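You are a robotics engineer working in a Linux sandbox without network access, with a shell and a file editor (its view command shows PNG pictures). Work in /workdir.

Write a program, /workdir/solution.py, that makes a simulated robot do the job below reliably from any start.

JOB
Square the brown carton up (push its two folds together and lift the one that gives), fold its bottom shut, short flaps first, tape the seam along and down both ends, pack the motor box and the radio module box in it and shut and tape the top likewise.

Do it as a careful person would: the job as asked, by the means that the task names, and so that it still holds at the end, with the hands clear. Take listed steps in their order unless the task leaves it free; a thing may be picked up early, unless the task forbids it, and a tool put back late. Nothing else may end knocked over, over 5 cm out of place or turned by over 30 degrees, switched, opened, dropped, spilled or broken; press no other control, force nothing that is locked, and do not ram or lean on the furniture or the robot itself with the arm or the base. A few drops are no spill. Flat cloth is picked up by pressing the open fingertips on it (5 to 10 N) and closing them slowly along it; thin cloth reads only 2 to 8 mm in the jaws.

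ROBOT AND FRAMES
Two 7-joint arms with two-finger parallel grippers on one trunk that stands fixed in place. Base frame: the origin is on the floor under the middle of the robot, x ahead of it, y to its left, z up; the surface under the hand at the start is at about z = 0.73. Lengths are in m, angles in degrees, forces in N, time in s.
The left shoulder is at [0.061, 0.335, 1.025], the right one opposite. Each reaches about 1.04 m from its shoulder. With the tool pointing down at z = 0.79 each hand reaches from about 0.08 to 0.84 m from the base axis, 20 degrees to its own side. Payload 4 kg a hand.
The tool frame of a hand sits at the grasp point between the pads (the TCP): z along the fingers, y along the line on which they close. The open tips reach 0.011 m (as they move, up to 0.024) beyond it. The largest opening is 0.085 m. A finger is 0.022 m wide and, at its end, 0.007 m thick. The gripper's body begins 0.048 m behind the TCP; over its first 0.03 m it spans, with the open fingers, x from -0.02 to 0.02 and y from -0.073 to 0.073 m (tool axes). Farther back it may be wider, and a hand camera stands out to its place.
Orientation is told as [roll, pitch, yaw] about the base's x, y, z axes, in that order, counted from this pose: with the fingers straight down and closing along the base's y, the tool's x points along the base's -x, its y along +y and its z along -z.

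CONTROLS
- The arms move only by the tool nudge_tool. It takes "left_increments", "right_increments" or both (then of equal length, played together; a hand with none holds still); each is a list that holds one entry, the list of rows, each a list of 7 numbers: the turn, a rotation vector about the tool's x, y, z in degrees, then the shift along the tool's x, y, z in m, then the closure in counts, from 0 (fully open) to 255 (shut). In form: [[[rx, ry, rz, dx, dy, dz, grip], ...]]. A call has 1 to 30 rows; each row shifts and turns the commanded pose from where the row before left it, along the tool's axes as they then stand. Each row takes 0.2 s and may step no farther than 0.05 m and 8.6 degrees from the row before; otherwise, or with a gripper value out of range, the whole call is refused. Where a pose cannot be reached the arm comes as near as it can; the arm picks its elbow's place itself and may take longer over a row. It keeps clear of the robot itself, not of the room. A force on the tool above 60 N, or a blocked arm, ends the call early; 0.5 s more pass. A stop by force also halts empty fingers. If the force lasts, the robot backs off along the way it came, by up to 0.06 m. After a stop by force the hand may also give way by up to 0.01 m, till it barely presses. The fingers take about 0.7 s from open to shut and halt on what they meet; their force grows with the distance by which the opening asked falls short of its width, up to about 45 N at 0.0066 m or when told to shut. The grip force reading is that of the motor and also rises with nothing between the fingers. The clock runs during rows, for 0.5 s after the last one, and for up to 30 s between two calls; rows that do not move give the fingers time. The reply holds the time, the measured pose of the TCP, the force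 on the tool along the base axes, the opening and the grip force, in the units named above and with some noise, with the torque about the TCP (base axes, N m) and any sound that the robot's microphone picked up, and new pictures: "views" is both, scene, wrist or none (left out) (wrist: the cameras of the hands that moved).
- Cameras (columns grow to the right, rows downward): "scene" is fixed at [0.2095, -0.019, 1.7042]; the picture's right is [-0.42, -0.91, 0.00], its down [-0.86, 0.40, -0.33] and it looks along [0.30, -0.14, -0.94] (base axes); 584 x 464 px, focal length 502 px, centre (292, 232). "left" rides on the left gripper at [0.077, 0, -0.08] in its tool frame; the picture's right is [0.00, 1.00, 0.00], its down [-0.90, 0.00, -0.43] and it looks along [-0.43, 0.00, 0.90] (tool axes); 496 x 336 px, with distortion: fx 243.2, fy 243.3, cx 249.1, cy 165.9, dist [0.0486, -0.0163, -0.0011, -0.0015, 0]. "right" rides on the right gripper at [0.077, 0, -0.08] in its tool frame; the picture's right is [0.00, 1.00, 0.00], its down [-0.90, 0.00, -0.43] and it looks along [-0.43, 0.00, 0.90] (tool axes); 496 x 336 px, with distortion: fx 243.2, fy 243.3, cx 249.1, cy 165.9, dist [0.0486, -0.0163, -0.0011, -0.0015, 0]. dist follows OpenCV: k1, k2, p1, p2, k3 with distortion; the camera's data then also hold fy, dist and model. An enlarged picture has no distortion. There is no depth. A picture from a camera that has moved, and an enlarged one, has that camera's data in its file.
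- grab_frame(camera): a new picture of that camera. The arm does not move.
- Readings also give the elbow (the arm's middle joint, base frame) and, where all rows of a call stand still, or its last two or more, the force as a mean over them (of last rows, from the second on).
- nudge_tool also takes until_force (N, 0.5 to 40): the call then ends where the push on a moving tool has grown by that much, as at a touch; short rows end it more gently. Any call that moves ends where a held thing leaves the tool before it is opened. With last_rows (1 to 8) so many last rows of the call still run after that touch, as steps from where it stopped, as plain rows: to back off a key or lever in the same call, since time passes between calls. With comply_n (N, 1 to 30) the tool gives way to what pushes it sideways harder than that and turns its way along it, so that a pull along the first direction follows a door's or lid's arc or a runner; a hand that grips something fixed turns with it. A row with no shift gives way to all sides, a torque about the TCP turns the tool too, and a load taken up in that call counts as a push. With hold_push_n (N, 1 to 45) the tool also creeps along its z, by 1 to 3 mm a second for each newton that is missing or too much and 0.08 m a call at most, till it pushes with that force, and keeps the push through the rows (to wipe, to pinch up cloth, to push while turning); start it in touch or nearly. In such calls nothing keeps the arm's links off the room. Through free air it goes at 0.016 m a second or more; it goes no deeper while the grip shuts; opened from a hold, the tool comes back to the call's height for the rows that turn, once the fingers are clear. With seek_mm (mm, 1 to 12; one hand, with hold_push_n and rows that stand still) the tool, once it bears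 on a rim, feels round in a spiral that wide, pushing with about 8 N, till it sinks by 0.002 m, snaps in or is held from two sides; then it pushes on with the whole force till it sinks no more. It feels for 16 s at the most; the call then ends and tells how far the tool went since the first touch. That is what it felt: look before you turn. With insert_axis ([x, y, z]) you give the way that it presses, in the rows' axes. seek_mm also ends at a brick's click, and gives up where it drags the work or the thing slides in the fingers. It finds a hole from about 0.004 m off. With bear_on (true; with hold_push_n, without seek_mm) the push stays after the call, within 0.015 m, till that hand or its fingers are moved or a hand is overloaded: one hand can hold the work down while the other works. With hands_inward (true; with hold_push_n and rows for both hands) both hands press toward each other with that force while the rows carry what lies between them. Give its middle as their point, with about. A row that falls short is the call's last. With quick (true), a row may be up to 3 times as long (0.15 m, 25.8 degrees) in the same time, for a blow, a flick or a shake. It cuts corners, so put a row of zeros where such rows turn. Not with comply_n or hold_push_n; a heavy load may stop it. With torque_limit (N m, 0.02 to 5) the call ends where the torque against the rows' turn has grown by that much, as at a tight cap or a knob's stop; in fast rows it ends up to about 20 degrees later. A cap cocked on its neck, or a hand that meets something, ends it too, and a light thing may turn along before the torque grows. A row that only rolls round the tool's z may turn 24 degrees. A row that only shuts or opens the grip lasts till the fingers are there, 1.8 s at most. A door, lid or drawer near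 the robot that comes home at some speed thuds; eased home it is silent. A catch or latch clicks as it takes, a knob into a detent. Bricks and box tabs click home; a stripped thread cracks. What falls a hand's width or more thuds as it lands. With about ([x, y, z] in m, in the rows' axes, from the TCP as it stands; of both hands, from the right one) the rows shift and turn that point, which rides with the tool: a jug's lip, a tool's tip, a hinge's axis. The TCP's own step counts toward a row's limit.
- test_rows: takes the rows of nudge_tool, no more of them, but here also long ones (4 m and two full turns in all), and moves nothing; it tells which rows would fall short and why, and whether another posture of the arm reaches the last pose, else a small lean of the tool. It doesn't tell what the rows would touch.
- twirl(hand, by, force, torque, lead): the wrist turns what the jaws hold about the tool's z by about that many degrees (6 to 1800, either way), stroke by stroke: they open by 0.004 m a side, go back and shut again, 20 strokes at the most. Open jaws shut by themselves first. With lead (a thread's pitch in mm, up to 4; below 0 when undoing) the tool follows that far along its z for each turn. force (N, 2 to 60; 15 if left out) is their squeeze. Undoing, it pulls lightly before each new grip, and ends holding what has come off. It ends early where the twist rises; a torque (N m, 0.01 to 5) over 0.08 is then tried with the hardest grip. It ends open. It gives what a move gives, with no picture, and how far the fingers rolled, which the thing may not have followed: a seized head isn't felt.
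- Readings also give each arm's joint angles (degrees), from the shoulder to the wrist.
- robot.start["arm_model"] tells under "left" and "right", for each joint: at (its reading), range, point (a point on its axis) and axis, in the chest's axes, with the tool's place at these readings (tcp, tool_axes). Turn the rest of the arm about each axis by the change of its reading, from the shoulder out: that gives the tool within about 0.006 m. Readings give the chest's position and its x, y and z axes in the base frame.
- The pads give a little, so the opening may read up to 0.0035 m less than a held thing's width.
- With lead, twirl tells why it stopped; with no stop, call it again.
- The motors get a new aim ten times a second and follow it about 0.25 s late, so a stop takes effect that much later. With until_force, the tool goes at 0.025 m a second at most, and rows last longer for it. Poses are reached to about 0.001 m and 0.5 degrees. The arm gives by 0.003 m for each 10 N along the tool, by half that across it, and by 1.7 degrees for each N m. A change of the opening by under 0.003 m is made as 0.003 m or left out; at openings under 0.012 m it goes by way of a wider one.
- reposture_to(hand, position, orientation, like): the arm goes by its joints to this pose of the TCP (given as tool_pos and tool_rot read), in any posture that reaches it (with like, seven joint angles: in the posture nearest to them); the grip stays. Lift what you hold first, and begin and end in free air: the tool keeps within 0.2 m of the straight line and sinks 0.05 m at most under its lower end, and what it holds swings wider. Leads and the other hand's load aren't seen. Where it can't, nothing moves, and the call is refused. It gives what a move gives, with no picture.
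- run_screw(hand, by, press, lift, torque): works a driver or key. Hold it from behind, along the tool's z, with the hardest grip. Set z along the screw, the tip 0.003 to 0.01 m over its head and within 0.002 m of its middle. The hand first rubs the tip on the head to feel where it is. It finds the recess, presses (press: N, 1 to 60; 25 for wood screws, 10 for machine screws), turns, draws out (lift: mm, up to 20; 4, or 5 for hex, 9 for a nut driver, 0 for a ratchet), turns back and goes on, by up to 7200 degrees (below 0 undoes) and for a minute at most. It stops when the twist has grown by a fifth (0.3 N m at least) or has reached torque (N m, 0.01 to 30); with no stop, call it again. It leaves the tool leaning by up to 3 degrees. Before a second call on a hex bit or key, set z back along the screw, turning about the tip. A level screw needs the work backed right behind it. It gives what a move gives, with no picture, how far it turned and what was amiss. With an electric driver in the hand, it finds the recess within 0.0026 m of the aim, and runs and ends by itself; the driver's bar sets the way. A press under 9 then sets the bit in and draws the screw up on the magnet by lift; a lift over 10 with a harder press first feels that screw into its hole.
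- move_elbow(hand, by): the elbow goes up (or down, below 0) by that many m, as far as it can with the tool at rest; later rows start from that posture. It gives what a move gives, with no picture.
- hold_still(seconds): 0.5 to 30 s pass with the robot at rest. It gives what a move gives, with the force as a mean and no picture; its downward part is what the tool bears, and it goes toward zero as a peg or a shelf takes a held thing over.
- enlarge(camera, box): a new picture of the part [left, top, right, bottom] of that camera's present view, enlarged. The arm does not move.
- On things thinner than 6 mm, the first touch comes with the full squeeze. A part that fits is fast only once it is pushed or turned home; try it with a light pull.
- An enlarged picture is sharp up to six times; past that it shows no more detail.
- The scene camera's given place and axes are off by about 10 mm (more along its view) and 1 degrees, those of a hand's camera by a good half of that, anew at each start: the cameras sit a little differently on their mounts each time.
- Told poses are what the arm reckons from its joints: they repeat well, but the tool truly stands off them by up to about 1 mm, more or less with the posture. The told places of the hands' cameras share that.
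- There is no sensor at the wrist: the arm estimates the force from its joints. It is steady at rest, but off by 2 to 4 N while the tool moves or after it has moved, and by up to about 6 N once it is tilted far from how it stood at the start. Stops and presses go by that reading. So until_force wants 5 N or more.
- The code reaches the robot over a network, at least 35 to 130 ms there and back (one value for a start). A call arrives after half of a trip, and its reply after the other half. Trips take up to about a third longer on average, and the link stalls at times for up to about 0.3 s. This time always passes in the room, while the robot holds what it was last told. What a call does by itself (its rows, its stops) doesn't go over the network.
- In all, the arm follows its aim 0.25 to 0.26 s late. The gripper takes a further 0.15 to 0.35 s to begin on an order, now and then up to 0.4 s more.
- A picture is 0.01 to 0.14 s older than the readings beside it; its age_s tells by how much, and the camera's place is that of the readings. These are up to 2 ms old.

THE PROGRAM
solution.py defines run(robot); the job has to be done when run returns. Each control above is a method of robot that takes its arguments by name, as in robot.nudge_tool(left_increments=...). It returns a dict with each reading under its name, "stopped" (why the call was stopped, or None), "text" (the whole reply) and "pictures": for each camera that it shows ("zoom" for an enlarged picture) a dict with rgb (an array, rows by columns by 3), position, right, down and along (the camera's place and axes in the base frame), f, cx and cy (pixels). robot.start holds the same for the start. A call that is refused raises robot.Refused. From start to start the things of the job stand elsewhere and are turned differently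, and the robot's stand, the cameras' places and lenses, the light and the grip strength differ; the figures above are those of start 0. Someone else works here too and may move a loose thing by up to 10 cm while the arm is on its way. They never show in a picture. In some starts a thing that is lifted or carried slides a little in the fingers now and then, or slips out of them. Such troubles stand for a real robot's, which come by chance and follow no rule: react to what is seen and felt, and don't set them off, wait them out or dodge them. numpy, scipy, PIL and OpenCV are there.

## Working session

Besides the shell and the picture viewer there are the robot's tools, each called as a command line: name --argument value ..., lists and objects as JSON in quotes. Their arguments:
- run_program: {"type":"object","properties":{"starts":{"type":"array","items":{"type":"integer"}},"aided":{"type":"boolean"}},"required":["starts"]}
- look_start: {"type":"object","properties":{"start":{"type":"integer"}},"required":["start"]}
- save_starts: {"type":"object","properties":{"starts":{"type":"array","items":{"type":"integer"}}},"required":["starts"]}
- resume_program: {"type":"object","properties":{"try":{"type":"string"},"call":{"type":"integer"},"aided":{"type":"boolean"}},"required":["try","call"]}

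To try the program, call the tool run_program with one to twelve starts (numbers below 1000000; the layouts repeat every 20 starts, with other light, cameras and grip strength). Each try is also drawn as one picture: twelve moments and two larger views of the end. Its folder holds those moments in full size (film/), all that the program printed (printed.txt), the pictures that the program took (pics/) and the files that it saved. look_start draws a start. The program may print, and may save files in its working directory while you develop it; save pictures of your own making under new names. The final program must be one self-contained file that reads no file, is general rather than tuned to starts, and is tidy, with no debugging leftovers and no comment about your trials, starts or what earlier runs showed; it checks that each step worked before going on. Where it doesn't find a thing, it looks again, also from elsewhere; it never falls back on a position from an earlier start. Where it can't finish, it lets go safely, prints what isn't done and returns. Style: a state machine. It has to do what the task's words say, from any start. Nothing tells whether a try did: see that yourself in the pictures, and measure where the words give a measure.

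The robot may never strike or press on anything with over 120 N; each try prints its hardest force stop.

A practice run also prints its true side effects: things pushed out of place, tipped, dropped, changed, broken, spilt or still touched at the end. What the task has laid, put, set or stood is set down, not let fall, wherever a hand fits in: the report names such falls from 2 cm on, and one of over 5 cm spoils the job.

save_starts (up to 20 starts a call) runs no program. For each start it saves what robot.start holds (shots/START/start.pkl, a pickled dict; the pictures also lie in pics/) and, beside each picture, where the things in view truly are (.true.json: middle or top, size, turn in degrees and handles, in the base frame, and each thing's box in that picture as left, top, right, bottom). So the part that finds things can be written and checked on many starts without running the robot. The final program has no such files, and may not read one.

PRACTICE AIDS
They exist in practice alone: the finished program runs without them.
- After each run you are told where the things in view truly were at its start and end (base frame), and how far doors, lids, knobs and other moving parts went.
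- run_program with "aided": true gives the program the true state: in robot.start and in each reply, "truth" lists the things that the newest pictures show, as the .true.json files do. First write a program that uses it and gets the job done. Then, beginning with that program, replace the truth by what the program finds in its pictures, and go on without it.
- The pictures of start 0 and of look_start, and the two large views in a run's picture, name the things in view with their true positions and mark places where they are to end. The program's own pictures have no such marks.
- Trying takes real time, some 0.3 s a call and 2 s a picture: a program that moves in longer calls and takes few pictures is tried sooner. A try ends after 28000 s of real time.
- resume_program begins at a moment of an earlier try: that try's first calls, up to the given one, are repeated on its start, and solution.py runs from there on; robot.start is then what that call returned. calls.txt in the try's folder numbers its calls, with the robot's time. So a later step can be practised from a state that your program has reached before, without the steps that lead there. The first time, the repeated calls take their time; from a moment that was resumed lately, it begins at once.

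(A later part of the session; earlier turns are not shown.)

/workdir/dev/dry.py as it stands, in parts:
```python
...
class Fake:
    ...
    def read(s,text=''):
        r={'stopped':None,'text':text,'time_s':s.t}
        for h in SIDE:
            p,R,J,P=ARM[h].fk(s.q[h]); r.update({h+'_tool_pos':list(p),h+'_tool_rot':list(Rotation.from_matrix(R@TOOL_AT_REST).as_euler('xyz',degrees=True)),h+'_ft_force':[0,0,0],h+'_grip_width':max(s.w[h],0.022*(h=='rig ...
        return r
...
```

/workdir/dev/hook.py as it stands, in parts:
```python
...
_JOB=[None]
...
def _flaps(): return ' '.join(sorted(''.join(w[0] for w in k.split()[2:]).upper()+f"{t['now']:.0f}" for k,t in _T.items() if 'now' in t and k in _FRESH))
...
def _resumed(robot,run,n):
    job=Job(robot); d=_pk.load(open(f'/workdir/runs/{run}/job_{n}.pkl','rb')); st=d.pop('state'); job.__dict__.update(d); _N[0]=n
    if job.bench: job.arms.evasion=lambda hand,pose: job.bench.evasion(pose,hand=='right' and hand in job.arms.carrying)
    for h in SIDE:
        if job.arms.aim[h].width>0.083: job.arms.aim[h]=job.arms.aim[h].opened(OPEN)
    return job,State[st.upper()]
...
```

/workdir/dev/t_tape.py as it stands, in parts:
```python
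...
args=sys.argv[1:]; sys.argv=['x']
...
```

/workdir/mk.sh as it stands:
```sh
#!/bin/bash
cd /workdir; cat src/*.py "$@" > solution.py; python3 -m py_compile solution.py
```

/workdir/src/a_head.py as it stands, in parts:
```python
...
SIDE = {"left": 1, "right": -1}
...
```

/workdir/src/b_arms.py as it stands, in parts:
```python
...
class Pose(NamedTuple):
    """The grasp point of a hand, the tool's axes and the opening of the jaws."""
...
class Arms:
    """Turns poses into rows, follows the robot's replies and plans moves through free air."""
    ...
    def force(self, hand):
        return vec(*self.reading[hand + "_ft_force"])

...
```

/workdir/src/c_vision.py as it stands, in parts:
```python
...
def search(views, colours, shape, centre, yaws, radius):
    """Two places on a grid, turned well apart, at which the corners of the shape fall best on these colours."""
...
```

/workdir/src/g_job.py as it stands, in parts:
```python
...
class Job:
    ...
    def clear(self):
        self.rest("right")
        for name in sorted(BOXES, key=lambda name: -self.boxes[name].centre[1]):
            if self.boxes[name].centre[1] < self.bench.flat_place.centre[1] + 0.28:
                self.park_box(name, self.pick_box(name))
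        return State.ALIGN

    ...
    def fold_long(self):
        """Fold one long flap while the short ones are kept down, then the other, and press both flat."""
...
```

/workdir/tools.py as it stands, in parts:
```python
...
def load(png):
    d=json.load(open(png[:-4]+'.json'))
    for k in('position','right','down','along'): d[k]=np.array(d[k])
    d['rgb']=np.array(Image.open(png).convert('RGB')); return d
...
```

View /workdir/runs/082_start37/film.png

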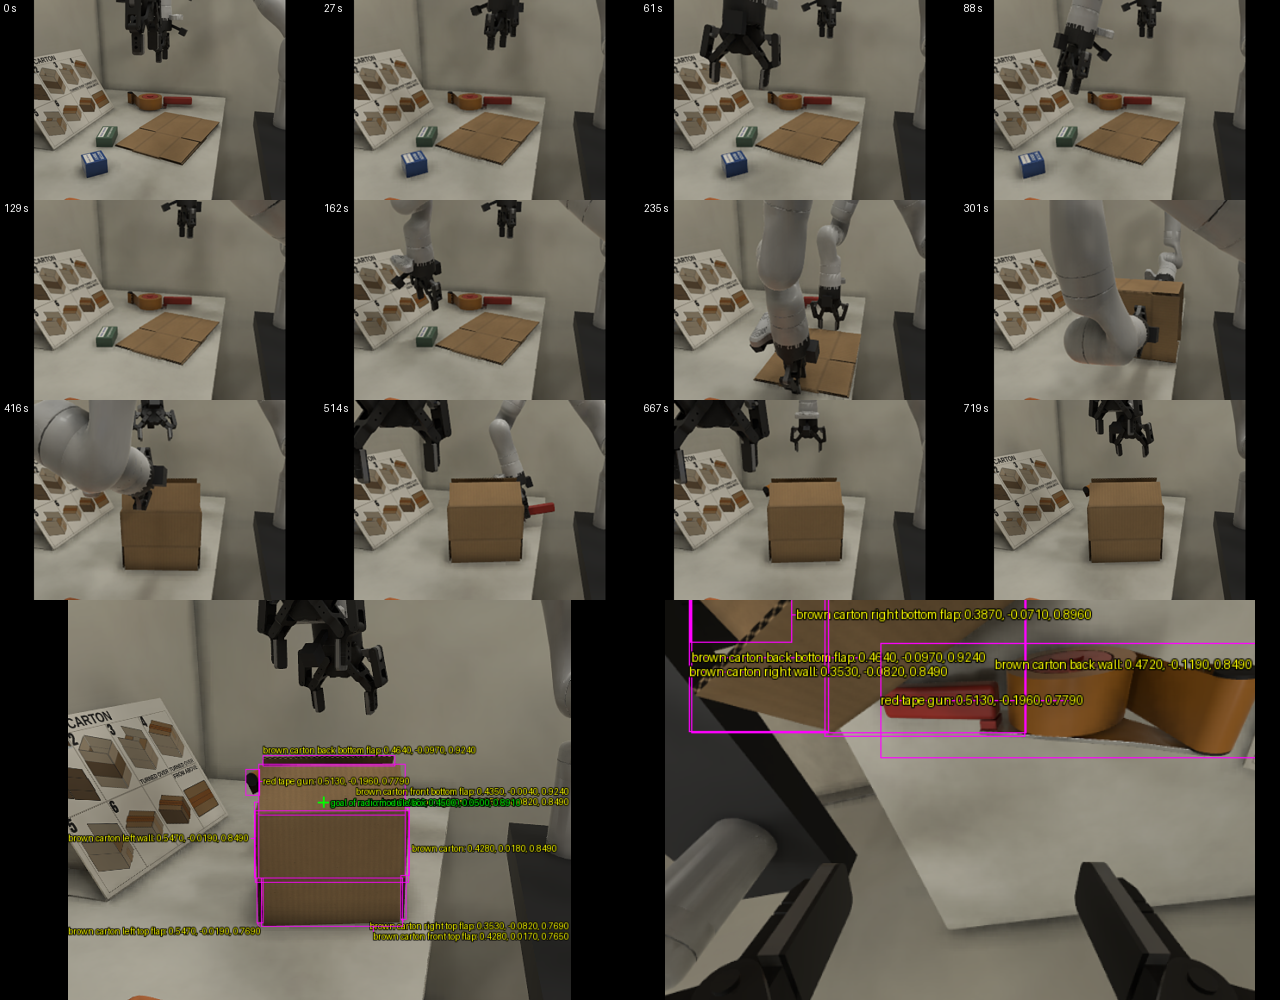

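```bash
cd /workdir && cat > dev/t_rows.py <<'E'
exec(open('/workdir/dev/t_tape.py').read().split("def show")[0])
R=pickle.load(open(f'/workdir/runs/{args[0]}/rows.pkl','rb')); lo,hi=map(int,args[1].split('-')); h=args[2]
np.set_printoptions(precision=3)
for n,before,rows,after,stop in R:
    if lo<=n<=hi and h in rows[0]:
        p=Pose(*rows[-1][h]); print(n,len(rows),'to',p.point,'z',p.axes[:,2].round(2),'x',p.axes[:,0].round(2),'wrist',p.wrist,[int(q) for q in after[h]],(stop or '')[:30])
E
python3 dev/t_rows.py 082_start37 290-318 right; sed -n 55,66p runs/082_start29/log.txt | cut -c1-200;  grep -n "seat \[" runs/082_start29/log.txt
```

```text
290 6 to [ 0.353 -0.272  0.79 ] z [-0.33 -0.02 -0.94] x [ 0.9   0.31 -0.32] wrist [ 0.455 -0.267  1.082] [6, 37, -2, 115, 0, 46, 9] 
291 6 to [ 0.364 -0.268  0.829] z [-0.55  0.41 -0.73] x [ 0.83  0.39 -0.41] wrist [ 0.534 -0.397  1.054] [-15, 46, -11, 100, -14, 71, 30] 
292 6 to [ 0.369 -0.242  0.854] z [-0.6   0.74 -0.31] x [ 0.78  0.44 -0.45] wrist [ 0.553 -0.472  0.949] [-26, 62, -16, 91, -25, 88, 35] 
294 6 to [ 0.381 -0.206  0.904] z [-0.45  0.88  0.11] x [ 0.7   0.43 -0.56] wrist [ 0.522 -0.479  0.868] [-26, 71, -13, 93, -41, 100, 35] 
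298 7 to [ 0.494 -0.169  0.971] z [-0.4   0.9   0.17] x [ 0.44  0.35 -0.83] wrist [ 0.619 -0.448  0.919] [-24, 71, -22, 76, -51, 104, -6] 
300 7 to [ 0.608 -0.133  1.038] z [-0.33  0.92  0.19] x [ 0.1   0.24 -0.97] wrist [ 0.711 -0.418  0.977] [-17, 74, -24, 53, -63, 107, -49] 
306 6 to [ 0.59  -0.224  0.968] z [-0.56  0.8  -0.21] x [ 0.42  0.05 -0.91] wrist [ 0.764 -0.471  1.034] [-22, 87, -77, 27, 2, 117, -58] 
308 7 to [ 0.572 -0.316  0.899] z [-0.59  0.53 -0.61] x [ 0.72 -0.01 -0.7 ] wrist [ 0.753 -0.48   1.089] [-23, 85, -67, 28, -3, 117, -53] 
310 12 to [ 0.554 -0.407  0.83 ] z [-0.4   0.19 -0.9 ] x [ 0.92  0.06 -0.39] wrist [ 0.677 -0.466  1.108] [-23, 85, -71, 29, 0, 117, -53] 
313 6 to [ 0.568 -0.329  0.889] z [-0.56  0.51 -0.66] x [ 0.75 -0.03 -0.66] wrist [ 0.74  -0.486  1.093] [-23, 85, -70, 29, 1, 117, -52] 
314 30 to [ 0.584 -0.239  0.839] z [-0.54  0.8  -0.27] x [ 0.46  0.01 -0.89] wrist [ 0.752 -0.485  0.922] [-23, 87, -68, 29, 2, 116, -48] stopped in row 11 (right hand)
315 4 to [ 0.584 -0.238  0.922] z [-0.54  0.79 -0.27] x [ 0.47  0.01 -0.88] wrist [ 0.752 -0.484  1.007] [-23, 88, -68, 29, 2, 116, -49] 
316 4 to [ 0.584 -0.238  1.   ] z [-0.54  0.79 -0.27] x [ 0.47  0.01 -0.88] wrist [ 0.752 -0.484  1.085] [-24, 82, -68, 29, -2, 117, -53] 
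317 1 to [ 0.585 -0.24   1.   ] z [-0.53  0.8  -0.27] x [ 0.46  0.   -0.89] wrist [ 0.749 -0.489  1.084] [-24, 82, -73, 30, 0, 117, -56] 
318 6 to [ 0.523 -0.3    1.028] z [-0.35  0.54 -0.77] x [ 0.92  0.04 -0.39] wrist [ 0.632 -0.466  1.265] [-39, 61, -77, 59, 19, 102, -28] 
      [236] seat [-5.5  1.7  2.1] -10.1 roller [1.7 1.7 7.3] true centre [ 39.2 -17.3  -6.6]
        [239] roller [126.  -1. -45.] 80 FR [ 1.7  1.9 -1.6] Mz 0.27 FL [-2. -3. -2.] w 0.0221 J6 95 
      [242] run_gun l lag [ 1. -1.  8.] F [-2. -0. 12.]
        [243] roller [109.  -2. -43.] 78 FR [ 6.3 -0.8 -1.2] Mz -0.67 FL [-3. -0. 12.] w 0.0223 J6 95 rip
        [244] roller [106.  -1.   2.] 80 FR [ 2.3 -1.7 -0.1] Mz 0.14 FL [-2. -0. 10.] w 0.0221 J6 95 rip
        [245] roller [96. -1. 17.] 80 FR [ 1.3 -0.2  0.2] Mz 0.26 FL [-2. -1. 10.] w 0.0221 J6 95 
        [247] roller [43. -0.  9.] 80 FR [ 4.8 -0.7  2.7] Mz 0.11 FL [-2. -1. 10.] w 0.0221 J6 96 
      [248] heard: snap, rip
      [254] run_gun l lag [ 0. -0.  9.] F [-4. -1. 16.]
        [259] roller [-109.    1.    0.] 25 FR [-1.5 -0.9  3.6] Mz 0.11 FL [-3. -1. 16.] w 0.0221 J6 90 rip rip rip rip rip rip rip rip
        [261] roller [-125.   -0.  -11.] 5 FR [ 2.4 -1.5 -0.8] Mz 0.43 FL [-3. -1. 16.] w 0.0221 J6 82 
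        [262] roller [-111.    1.   -7.] 5 FR [-5.2 -0.5 -1. ] Mz 0.64 FL [-0. -2. 15.] w 0.0221 J6 83 rip
51:      [220] seat [-6.8  1.2  2.4] -11.5 roller [-0.5  1.2  2.9] true centre [ 38.3 -18.   -7. ]
55:      [236] seat [-5.5  1.7  2.1] -10.1 roller [1.7 1.7 7.3] true centre [ 39.2 -17.3  -6.6]
75:      [274] seat [-4.8  2.3  2.4] -12.2 roller [1.1 2.3 0.9] true centre [ 39.2 -16.7  -7.3]
124:      [470] seat [-4.2  1.2  2.7] -12.2 roller [1.6 1.2 1.1] true centre [ 40.3 -17.4  -7.3]
128:      [486] seat [-3.5  1.8  1.7] -9.4 roller [4.1 1.8 9.2] true centre [ 41.6 -17.1  -5.8]
147:      [523] seat [-1.3  2.4  2.6] -11.8 roller [4.8 2.4 2.4] true centre [ 43.  -17.   -7.4]
```

```bash
cd /workdir && cat > dev/t_first.py <<'E'
import re,glob,sys,numpy as np
f=lambda s: np.array(s.split(),float)
for run in sys.argv[1:]:
  for d in sorted(glob.glob(f'/workdir/runs/{run}_start*')):
    rows=[]; 
    for l in open(d+'/log.txt'):
        m=re.search(r'\] roller \[(.*?)\] (\d+) FR \[(.*?)\] Mz (\S+) FL \[(.*?)\] w \S+ J6 \S+(.*)',l)
        if m: rows.append((f(m[1]),f(m[3]),float(m[4]),m[6].split(),seat,tc))
        m=re.search(r'seat \[(.*?)\] (\S+) roller \[(.*?)\] true centre \[(.*?)\]',l)
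        if m: seat=m[1]; tc=f(m[4])
        if "heard {" in l and len(rows)>11:
            r=rows[-11:]; z=r[0]
            print(d[-10:],'tc',z[5][[0,2]],*[f"| {x[0][0]:.0f},{x[0][2]:.0f} F{x[1][0]-z[1][0]:.0f},{x[1][2]-z[1][2]:.0f} {''.join(w[0] for w in x[3])}" for x in r[1:6]],l.strip()[6:]); rows=[]
E
python3 dev/t_first.py 075 081 082
```

```text
075_start0 tc [42.2 -6.8] | 96,15 F-2,-2  | 44,13 F-1,8 rr | -100,9 F-2,8 rrrrrrrr | -122,-11 F-2,-2  | -108,-9 F-9,-2 r {'snap': 1, 'rip': 14}
075_start0 tc [40.6 -8.2] | 94,13 F-2,-3  | 42,12 F-1,5 rr | -100,8 F-2,6 rrrrrrrr | -124,-12 F-2,-2  | -109,-9 F-10,-3 r {'snap': 1, 'rip': 14}
075_start0 tc [40.  -7.4] | 94,14 F-2,-3  | 42,11 F-1,5 rr | -102,7 F-2,8 rrrrrrrr | -123,-11 F-3,-1  | -108,-8 F-8,-2 r {'snap': 1, 'rip': 14}
075_start0 tc [43.2 -9.6] | 97,16 F-2,1  | 46,16 F-1,12 rr | -100,9 F-1,9 rrrrrrrr | -123,-12 F-2,-1  | -110,-10 F-12,-2 r {'snap': 7, 'rip': 21}
75_start10 tc [42.7 -8.3] | 95,14 F1,0  | 44,13 F0,11 rr | -101,7 F-0,8 rrrrrrrr | -124,-12 F0,1  | -110,-9 F-8,1 r {'snap': 1, 'rip': 14}
75_start10 tc [41.8 -8.5] | 95,15 F-1,2  | 45,14 F-1,13 rrr | -101,7 F-2,8 rrrrrrrr | -124,-11 F0,3  | -111,-9 F-10,-0 r {'snap': 1, 'rip': 15}
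75_start10 tc [41.6 -8.8] | 94,15 F-1,-1  | 42,13 F0,6 rr | -103,7 F0,7 rrrrrrrr | -124,-10 F-2,-3  | -111,-8 F-9,-4 r {'snap': 1, 'rip': 14}
75_start10 tc [39.5 -7.8] | 95,14 F-0,-2  | 43,12 F2,7 rr | -102,7 F0,7 rrrrrrrr | -124,-11 F0,-2  | -110,-9 F-9,-2 r {'snap': 1, 'rip': 14}
75_start15 tc [39.8 -6.5] | 92,13 F-1,-4 r | 40,11 F-1,4 rr | -107,4 F-6,2 rrrrrrrr | -125,-11 F-1,-4  | -111,-6 F-9,-4 r {'snap': 1, 'rip': 15}
75_start15 tc [42.7 -6.2] | 94,14 F-1,-2  | 43,14 F0,8 rr | -100,7 F-1,6 rrrrrrrr | -123,-10 F-1,-2  | -111,-8 F-11,-2 r {'snap': 1, 'rip': 14}
75_start18 tc [39.8 -6.9] | 93,15 F-1,-3  | 41,12 F2,5 rr | -101,6 F1,5 rrrrrrrr | -123,-11 F1,-3  | -108,-9 F-6,-3 r {'snap': 1, 'rip': 14}
75_start18 tc [44.2 -8.2] | 99,14 F2,3  | 46,15 F1,17 rrr | -102,6 F-1,8 rrrrrrrr | -124,-12 F-1,0  | -111,-9 F-11,2 r {'snap': 4, 'rip': 18}
075_start7 tc [41.2 -6.8] | 92,12 F-0,-0  | 41,11 F1,7 rr | -101,5 F1,7 rrrrrrrr | -122,-11 F-1,0  | -111,-9 F-8,-1 r {'rip': 14, 'snap': 1}
075_start7 tc [43.3 -6.3] | 98,16 F2,4 r | 43,16 F1,12 rr | -100,7 F-1,7 rrrrrrrr | -123,-12 F-2,-2  | -113,-12 F-11,-0 r {'rip': 17, 'snap': 3}
075_start7 tc [42.1 -6.3] | 100,15 F2,4 r | 43,16 F-1,14 r | -100,7 F-2,9 rrrrrrrr | -123,-13 F-3,2  | -114,-11 F-14,1 r {'rip': 16, 'snap': 3}
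075_start7 tc [46.5 -6.3] | 94,13 F-1,-1  | 44,13 F-0,8 rr | -102,7 F-1,7 rrrrrrrr | -124,-12 F-2,-0  | -113,-9 F-11,-1 r {'rip': 16, 'snap': 3}
081_start1 tc [40.1 -5.6] | 107,-42 F5,0 r | 106,4 F-0,2 r | 95,15 F-2,1  | 43,11 F-0,7 rr | -104,5 F-2,8 rrrrrrrr {'rip': 14, 'snap': 1}
081_start1 tc [42.7 -5.5] | 108,-42 F6,2 r | 107,5 F1,3 r | 95,15 F0,1  | 43,14 F2,9 rr | -104,5 F-0,8 rrrrrrrr {'rip': 14, 'snap': 1}
81_start14 tc [41.3 -2.5] | 111,-44 F6,0 r | 108,2 F2,-1 r | 97,14 F1,-1  | 44,10 F1,7 rr | -108,2 F-3,6 rrrrrrrr {'snap': 1, 'rip': 14}
81_start14 tc [40.7 -6.4] | 109,-43 F6,1 r | 107,3 F0,3 r | 95,13 F1,0  | 43,12 F2,8 rr | -101,7 F2,9 rrrrrrrr {'snap': 1, 'rip': 14}
081_start2 tc [38. -7.] | 110,-44 F9,3 r | 107,2 F-0,5 r | 95,13 F0,0  | 43,10 F2,10 rr | -103,7 F-2,13 rrrrrrrr {'snap': 1, 'rip': 14}
081_start2 tc [41.5 -8.3] | 109,-44 F8,-2 r | 106,3 F0,-2 r | 95,15 F-1,-1  | 44,15 F1,8 rr | -101,9 F0,10 rrrrrrrr {'snap': 1, 'rip': 14}
081_start3 tc [43.6 -6. ] | 109,-44 F4,-0 r | 108,3 F-0,1 r | 96,14 F-1,0  | 44,12 F1,10 rr | -104,4 F-1,7 rrrrrrrr {'snap': 1, 'rip': 14}
081_start3 tc [43.  -4.9] | 107,-43 F5,1 r | 107,3 F2,2 r | 94,15 F0,0  | 44,13 F1,11 rr | -103,6 F0,8 rrrrrrrr {'snap': 1, 'rip': 14}
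081_start6 tc [39.6 -6.3] | 109,-44 F6,2 r | 107,2 F-1,2 r | 96,13 F1,1  | 43,10 F2,9 rr | -107,4 F-2,7 rrrrrrrr {'rip': 14, 'snap': 1}
081_start6 tc [40.5 -7.3] | 108,-46 F8,-1 r | 107,2 F1,0 rr | 95,13 F1,-1  | 45,13 F4,12 rr | -103,6 F1,7 rrrrrrrr {'rip': 16, 'snap': 1}
081_start8 tc [ 44.3 -10. ] | 107,-44 F6,1 r | 107,3 F3,2 r | 102,16 F6,2  | 53,11 F8,3  | -107,7 F5,7 s {'rip': 2, 'snap': 1}
081_start8 tc [43.  -6.1] | 109,-44 F4,1 r | 110,2 F2,1 r | 97,13 F1,3  | 46,13 F1,12 rr | -102,5 F-0,8 rrrrrrrr {'rip': 14, 'snap': 1}
081_start8 tc [37.8 -6.2] | 109,-43 F5,0 r | 107,4 F0,-1 r | 97,16 F1,-1  | 43,10 F2,-1  | -103,6 F3,6 rrrrrrrr {'rip': 14, 'snap': 1}
82_start24 tc [42.5 -4.1] | 108,-44 F6,0 r | 107,3 F2,2 r | 94,16 F2,0  | 44,13 F2,12 rr | -103,5 F1,7 rrrrrrrr {'rip': 14, 'snap': 1}
82_start24 tc [44.3 -5.4] | 109,-44 F6,1 r | 109,3 F2,2 r | 96,17 F0,0  | 46,13 F2,11 rr | -102,5 F0,7 rrrrrrrr {'rip': 14, 'snap': 1}
82_start25 tc [42.6 -3.7] | 110,-43 F11,2 r | 107,4 F4,2 r | 94,16 F2,1 r | 42,12 F4,9 rr | -102,8 F1,10 rrrrrrrr {'rip': 15, 'snap': 1}
82_start25 tc [40.2 -7.7] | 110,-44 F8,-3 r | 107,2 F2,2 r | 96,16 F1,-1  | 44,11 F1,7 rr | -101,8 F0,8 rrrrrrrr {'rip': 14, 'snap': 1}
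82_start29 tc [39.2 -6.6] | 109,-43 F5,0 r | 106,2 F1,2 r | 96,17 F-0,2  | 43,9 F3,4  | -109,0 F-3,5 rrrrrrrr {'snap': 2, 'rip': 14}
82_start29 tc [41.6 -5.8] | 109,-44 F5,1 r | 106,2 F1,3 r | 95,16 F-2,0  | 43,12 F0,9 rr | -102,6 F-1,9 rrrrrrrr {'snap': 1, 'rip': 14}
82_start31 tc [41.7 -6.5] | 108,-43 F5,1 r | 107,4 F-0,4 r | 93,16 F-1,-0  | 42,12 F-1,11 rr | -102,7 F0,11 rrrrrrrr {'snap': 1, 'rip': 14}
82_start31 tc [43.1 -6.6] | 109,-44 F8,-2 r | 107,2 F3,0 r | 94,15 F2,-2  | 45,13 F3,10 rrr | -101,7 F3,6 rrrrrrrr {'snap': 1, 'rip': 16}
82_start33 tc [46.2 -5. ] | 108,-44 F4,-2 r | 107,2 F1,1 r | 95,16 F-1,-0  | 46,13 F0,11 rr | -102,5 F-1,7 rrrrrrrr {'snap': 1, 'rip': 15}
82_start33 tc [43.7 -6.5] | 108,-44 F6,-1 r | 107,3 F1,2 r | 95,16 F1,-1  | 44,13 F3,10 rr | -103,5 F3,6 rrrrrrrr {'snap': 1, 'rip': 14}
82_start36 tc [41.4 -5.1] | 110,-43 F8,1 r | 107,4 F0,3 r | 95,18 F-0,-0  | 43,11 F0,9 rr | -103,7 F-0,8 rrrrrrrr {'snap': 1, 'rip': 14}
82_start36 tc [40.1 -7. ] | 110,-45 F6,0 r | 108,2 F2,0 r | 95,16 F0,-0  | 44,12 F-0,8 rr | -101,8 F2,9 rrrrrrrr {'snap': 1, 'rip': 14}
82_start39 tc [42.9 -8.6] | 108,-43 F6,1 r | 106,3 F-1,2 r | 93,17 F0,-0  | 41,13 F1,7 rr | -102,8 F1,9 rrrrrrrr {'snap': 1, 'rip': 14}
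82_start39 tc [42.1 -8.8] | 109,-44 F5,-2 r | 107,3 F-1,-2 r | 95,17 F0,-1  | 45,14 F2,7 rr | -103,8 F1,9 rrrrrrrrr {'snap': 1, 'rip': 15}
```

```bash
cd /workdir && cat > dev/x.py <<'E'

def experiment(robot):
    job,state=_resumed(robot,'082_start37',205); _JOB[0]=job
    m=Arms.move
    def mv(self,paths,*a,**k):
        r=m(self,paths,*a,**k); _FRESH.clear(); robot.grab_frame(camera='scene'); t=_T['brown carton']
        print('   after',_sys._getframe(1).f_code.co_name,list(paths),t['centre'],t['yaw'],_flaps(),*[self.force(h).round() for h in SIDE]); return r
    Arms.move=mv
    job.fold_long()
E
./mk.sh dev/hook.py dev/x.py
```

```text
(no output)
```

resume_program --try "082_start37" --call 205 --aided true

```text
start 37: the program ran to its end; ended at 412 s after 40 calls; force stops 0; side effects: none; picture: runs/083_start37/film.png
truly, at the start (base frame, m): brown carton middle [0.472, -0.1, 0.732], turned -104.0 degrees; motor box middle [0.602, 0.108, 0.75], turned 134.0 degrees; brown carton inside top [0.431, -0.09, 0.803], turned -104.0 degrees; radio module box middle [0.651, -0.065, 0.746], turned 104.0 degrees; brown carton back top flap middle [0.519, -0.256, 0.741], turned to 0.0 degrees (shut 90.0, open 0.0); red tape gun middle [0.583, -0.444, 0.759], turned 10.0 degrees; brown carton back wall middle [0.438, -0.236, 0.741], turned to 178.0 degrees (shut 90.0, open 0.0); brown carton back bottom flap middle [0.356, -0.215, 0.741], turned to 0.0 degrees (shut 90.0, open 0.0); brown carton front top flap middle [0.553, -0.12, 0.732], turned to 0.0 degrees (shut 90.0, open 0.0); brown carton left top flap middle [0.556, -0.09, 0.738], turned to 0.0 degrees (shut 90.0, open 0.0); brown carton left wall middle [0.479, -0.071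, 0.738], turned to 2.0 degrees (shut 90.0, open 0.0); brown carton front bottom flap middle [0.39, -0.079, 0.732], turned to 0.0 degrees (shut 90.0, open 0.0); folded orange t-shirt middle [0.49, 0.368, 0.761], turned -89.0 degrees; brown carton left bottom flap middle [0.401, -0.051, 0.738], turned to 0.0 degrees (shut 90.0, open 0.0); folded orange t-shirt middle [0.493, 0.372, 0.74], turned -91.0 degrees; carton leaflet middle [0.872, -0.166, 0.863], turned -91.0 degrees
truly, at the end (base frame, m): brown carton middle [0.44, 0.022, 0.849], turned -166.0 degrees; motor box middle [0.669, 0.492, 0.75], turned 0.0 degrees; brown carton inside top [0.457, -0.047, 0.891], turned -166.0 degrees; radio module box middle [0.768, 0.554, 0.746], turned -180.0 degrees; brown carton front bottom flap middle [0.446, -0.001, 0.924], turned to 42.0 degrees (shut 90.0, open 0.0); brown carton back bottom flap middle [0.465, -0.095, 0.924], turned to 42.0 degrees (shut 90.0, open 0.0); brown carton left bottom flap middle [0.519, -0.031, 0.895], turned to 87.6 degrees (shut 90.0, open 0.0); brown carton right bottom flap middle [0.391, -0.065, 0.895], turned to 87.7 degrees (shut 90.0, open 0.0); brown carton back wall middle [0.471, -0.118, 0.849], turned to 91.7 degrees (shut 90.0, open 0.0); brown carton right wall middle [0.356, -0.072, 0.849], turned to 88.3 degrees (shut 90.0, open 0.0); brown carton left wall middle [0.554, -0.024, 0.849], turned to 88.3 degrees (shut 90.0, open 0.0); brown carton front top flap middle [0.44, 0.022, 0.765], turned to 1.4 degrees (shut 90.0, open 0.0); brown carton back top flap middle [0.471, -0.118, 0.765], turned to -0.2 degrees (shut 90.0, open 0.0); brown carton right top flap middle [0.356, -0.072, 0.769], turned to 0.1 degrees (shut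 90.0, open 0.0); brown carton left top flap middle [0.554, -0.024, 0.769], turned to 0.0 degrees (shut 90.0, open 0.0); red tape gun middle [0.583, -0.444, 0.759], turned 10.0 degrees
truly, parts that move: brown carton back top flap turns from 90 (shut) to 0 (open) degrees: 0 at the start, -0.4 to 1 on the way, -0.2 at the end; brown carton back wall turns from 90 (shut) to 0 (open) degrees: 178 at the start, 45 to 178 on the way, 91.7 at the end; brown carton back bottom flap turns from 90 (shut) to 0 (open) degrees: 0 at the start, 0 to 84.4 on the way, 42 at the end; brown carton front top flap turns from 90 (shut) to 0 (open) degrees: 0 at the start, 0 to 1.5 on the way, 1.4 at the end; brown carton left top flap turns from 90 (shut) to 0 (open) degrees: 0 at the start, 0 to 0 on the way, 0 at the end; brown carton left wall turns from 90 (shut) to 0 (open) degrees: 2 at the start, 2 to 135 on the way, 88.3 at the end; brown carton front bottom flap turns from 90 (shut) to 0 (open) degrees: 0 at the start, 0 to 85 on the way, 42 at the end; brown carton left bottom flap turns from 90 (shut) to 0 (open) degrees: 0 at the start, 0 to 112.7 on the way, 87.6 at the end
```

```bash
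cd /workdir && cut -c1-200 runs/083_start37/log.txt
```

```text
   [205] t=359 [30, 36, -3, 65, -11, 74, -42] [26, 21, -32, 94, 25, 73, 127]
   after sweep ['left', 'right'] [0.442, 0.021, 0.849] -166.0 BBF0 BTF1 BW93 FBF0 FTF0 LBF58 LTF0 LW87 RBF62 RTF0 RW87 [-2. -2. -2.] [ 1.  2. -2.]
   after sweep ['left', 'right'] [0.442, 0.021, 0.849] -166.0 BBF0 BTF1 BW93 FBF0 FTF0 LBF58 LTF0 LW87 RBF62 RTF0 RW87 [-4. -2. -0.] [ 2.  1. -2.]
   after sweep ['left', 'right'] [0.442, 0.021, 0.849] -166.0 BBF0 BTF1 BW93 FBF0 FTF0 LBF58 LTF0 LW87 RBF62 RTF0 RW87 [-3. -3.  0.] [ 1.  0. -2.]
   after sweep ['left', 'right'] [0.442, 0.021, 0.849] -166.0 BBF0 BTF1 BW93 FBF0 FTF0 LBF58 LTF0 LW87 RBF62 RTF0 RW87 [-4. -3.  0.] [ 2.  1. -4.]
   after sweep ['left', 'right'] [0.442, 0.021, 0.849] -166.0 BBF0 BTF1 BW93 FBF0 FTF0 LBF58 LTF0 LW87 RBF62 RTF0 RW87 [-4. -2.  1.] [ 2.  1. -4.]
   [217] saw upturned carton [ 0.455 -0.049] 14.4 [87. -1. 60. -1. 60.] q=0.81 moved 7 err [-0.3  1. ] 0.4 BBF0 BTF1 BW93 FBF0 FTF0 LBF58 LTF0 LW87 RBF62 RTF0 RW87 (3.3s)
   after sweep ['right'] [0.442, 0.021, 0.849] -166.0 BBF0 BTF1 BW93 FBF0 FTF0 LBF58 LTF0 LW87 RBF62 RTF0 RW87 [-4. -2.  0.] [ 2. -1. -2.]
   after sweep ['left'] [0.442, 0.021, 0.849] -166.0 BBF0 BTF1 BW93 FBF0 FTF0 LBF58 LTF0 LW87 RBF62 RTF0 RW87 [-1. -2. -0.] [ 1. -1. -2.]
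      [223] confirm upturned carton 563/592
   after lower ['left'] [0.442, 0.022, 0.849] -166.0 BBF0 BTF1 BW93 FBF0 FTF1 LBF107 LTF0 LW87 RBF109 RTF0 RW87 [-3. -2.  6.] [ 1. -1. -2.]
   after fold ['right'] [0.442, 0.022, 0.849] -166.0 BBF0 BTF1 BW93 FBF0 FTF1 LBF107 LTF0 LW87 RBF109 RTF0 RW87 [-3. -3.  6.] [ 1. -0. -2.]
   after lower ['right'] [0.442, 0.022, 0.849] -166.0 BBF0 BTF1 BW93 FBF0 FTF1 LBF107 LTF0 LW87 RBF109 RTF0 RW87 [-3. -2.  6.] [ 2.  0. -4.]
   after fold ['right'] [0.442, 0.022, 0.849] -166.0 BBF60 BTF0 BW93 FBF0 FTF1 LBF108 LTF0 LW87 RBF109 RTF0 RW87 [-2. -2.  5.] [2. 1. 3.]
   after fold_long ['left'] [0.442, 0.022, 0.849] -166.0 BBF60 BTF0 BW93 FBF0 FTF1 LBF86 LTF0 LW87 RBF89 RTF0 RW87 [-1. -3. -0.] [2. 1. 2.]
   after fold ['left'] [0.442, 0.022, 0.849] -166.0 BBF60 BTF0 BW93 FBF0 FTF1 LBF86 LTF0 LW87 RBF89 RTF0 RW87 [-3. -2. -1.] [2. 1. 2.]
   after lower ['left'] [0.442, 0.022, 0.849] -166.0 BBF60 BTF0 BW93 FBF0 FTF1 LBF86 LTF0 LW87 RBF89 RTF0 RW87 [-3. -2. -1.] [2. 1. 2.]
      [238] mv l lag [ 0. -1.  5.] F [-3. -2.  9.]
   after fold ['left'] [0.441, 0.023, 0.849] -167.0 BBF60 BTF-0 BW92 FBF60 FTF1 LBF88 LTF0 LW88 RBF88 RTF0 RW88 [-3. -2.  9.] [4. 1. 1.]
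   after fold_long ['left', 'right'] [0.441, 0.023, 0.849] -167.0 BBF84 BTF-0 BW92 FBF85 FTF2 LBF90 LTF0 LW88 RBF89 RTF0 RW88 [-1. -3.  7.] [2. 2. 5.]
   after fold_long ['left', 'right'] [0.44, 0.022, 0.849] -166.0 BBF44 BTF-0 BW92 FBF45 FTF1 LBF88 LTF0 LW88 RBF88 RTF0 RW88 [-3. -2. -1.] [ 2.  1. -2.]
   after fold_long ['left', 'right'] [0.44, 0.022, 0.849] -166.0 BBF42 BTF-0 BW92 FBF42 FTF1 LBF88 LTF0 LW88 RBF88 RTF0 RW88 [-1. -3. -0.] [ 2.  1. -4.]
```

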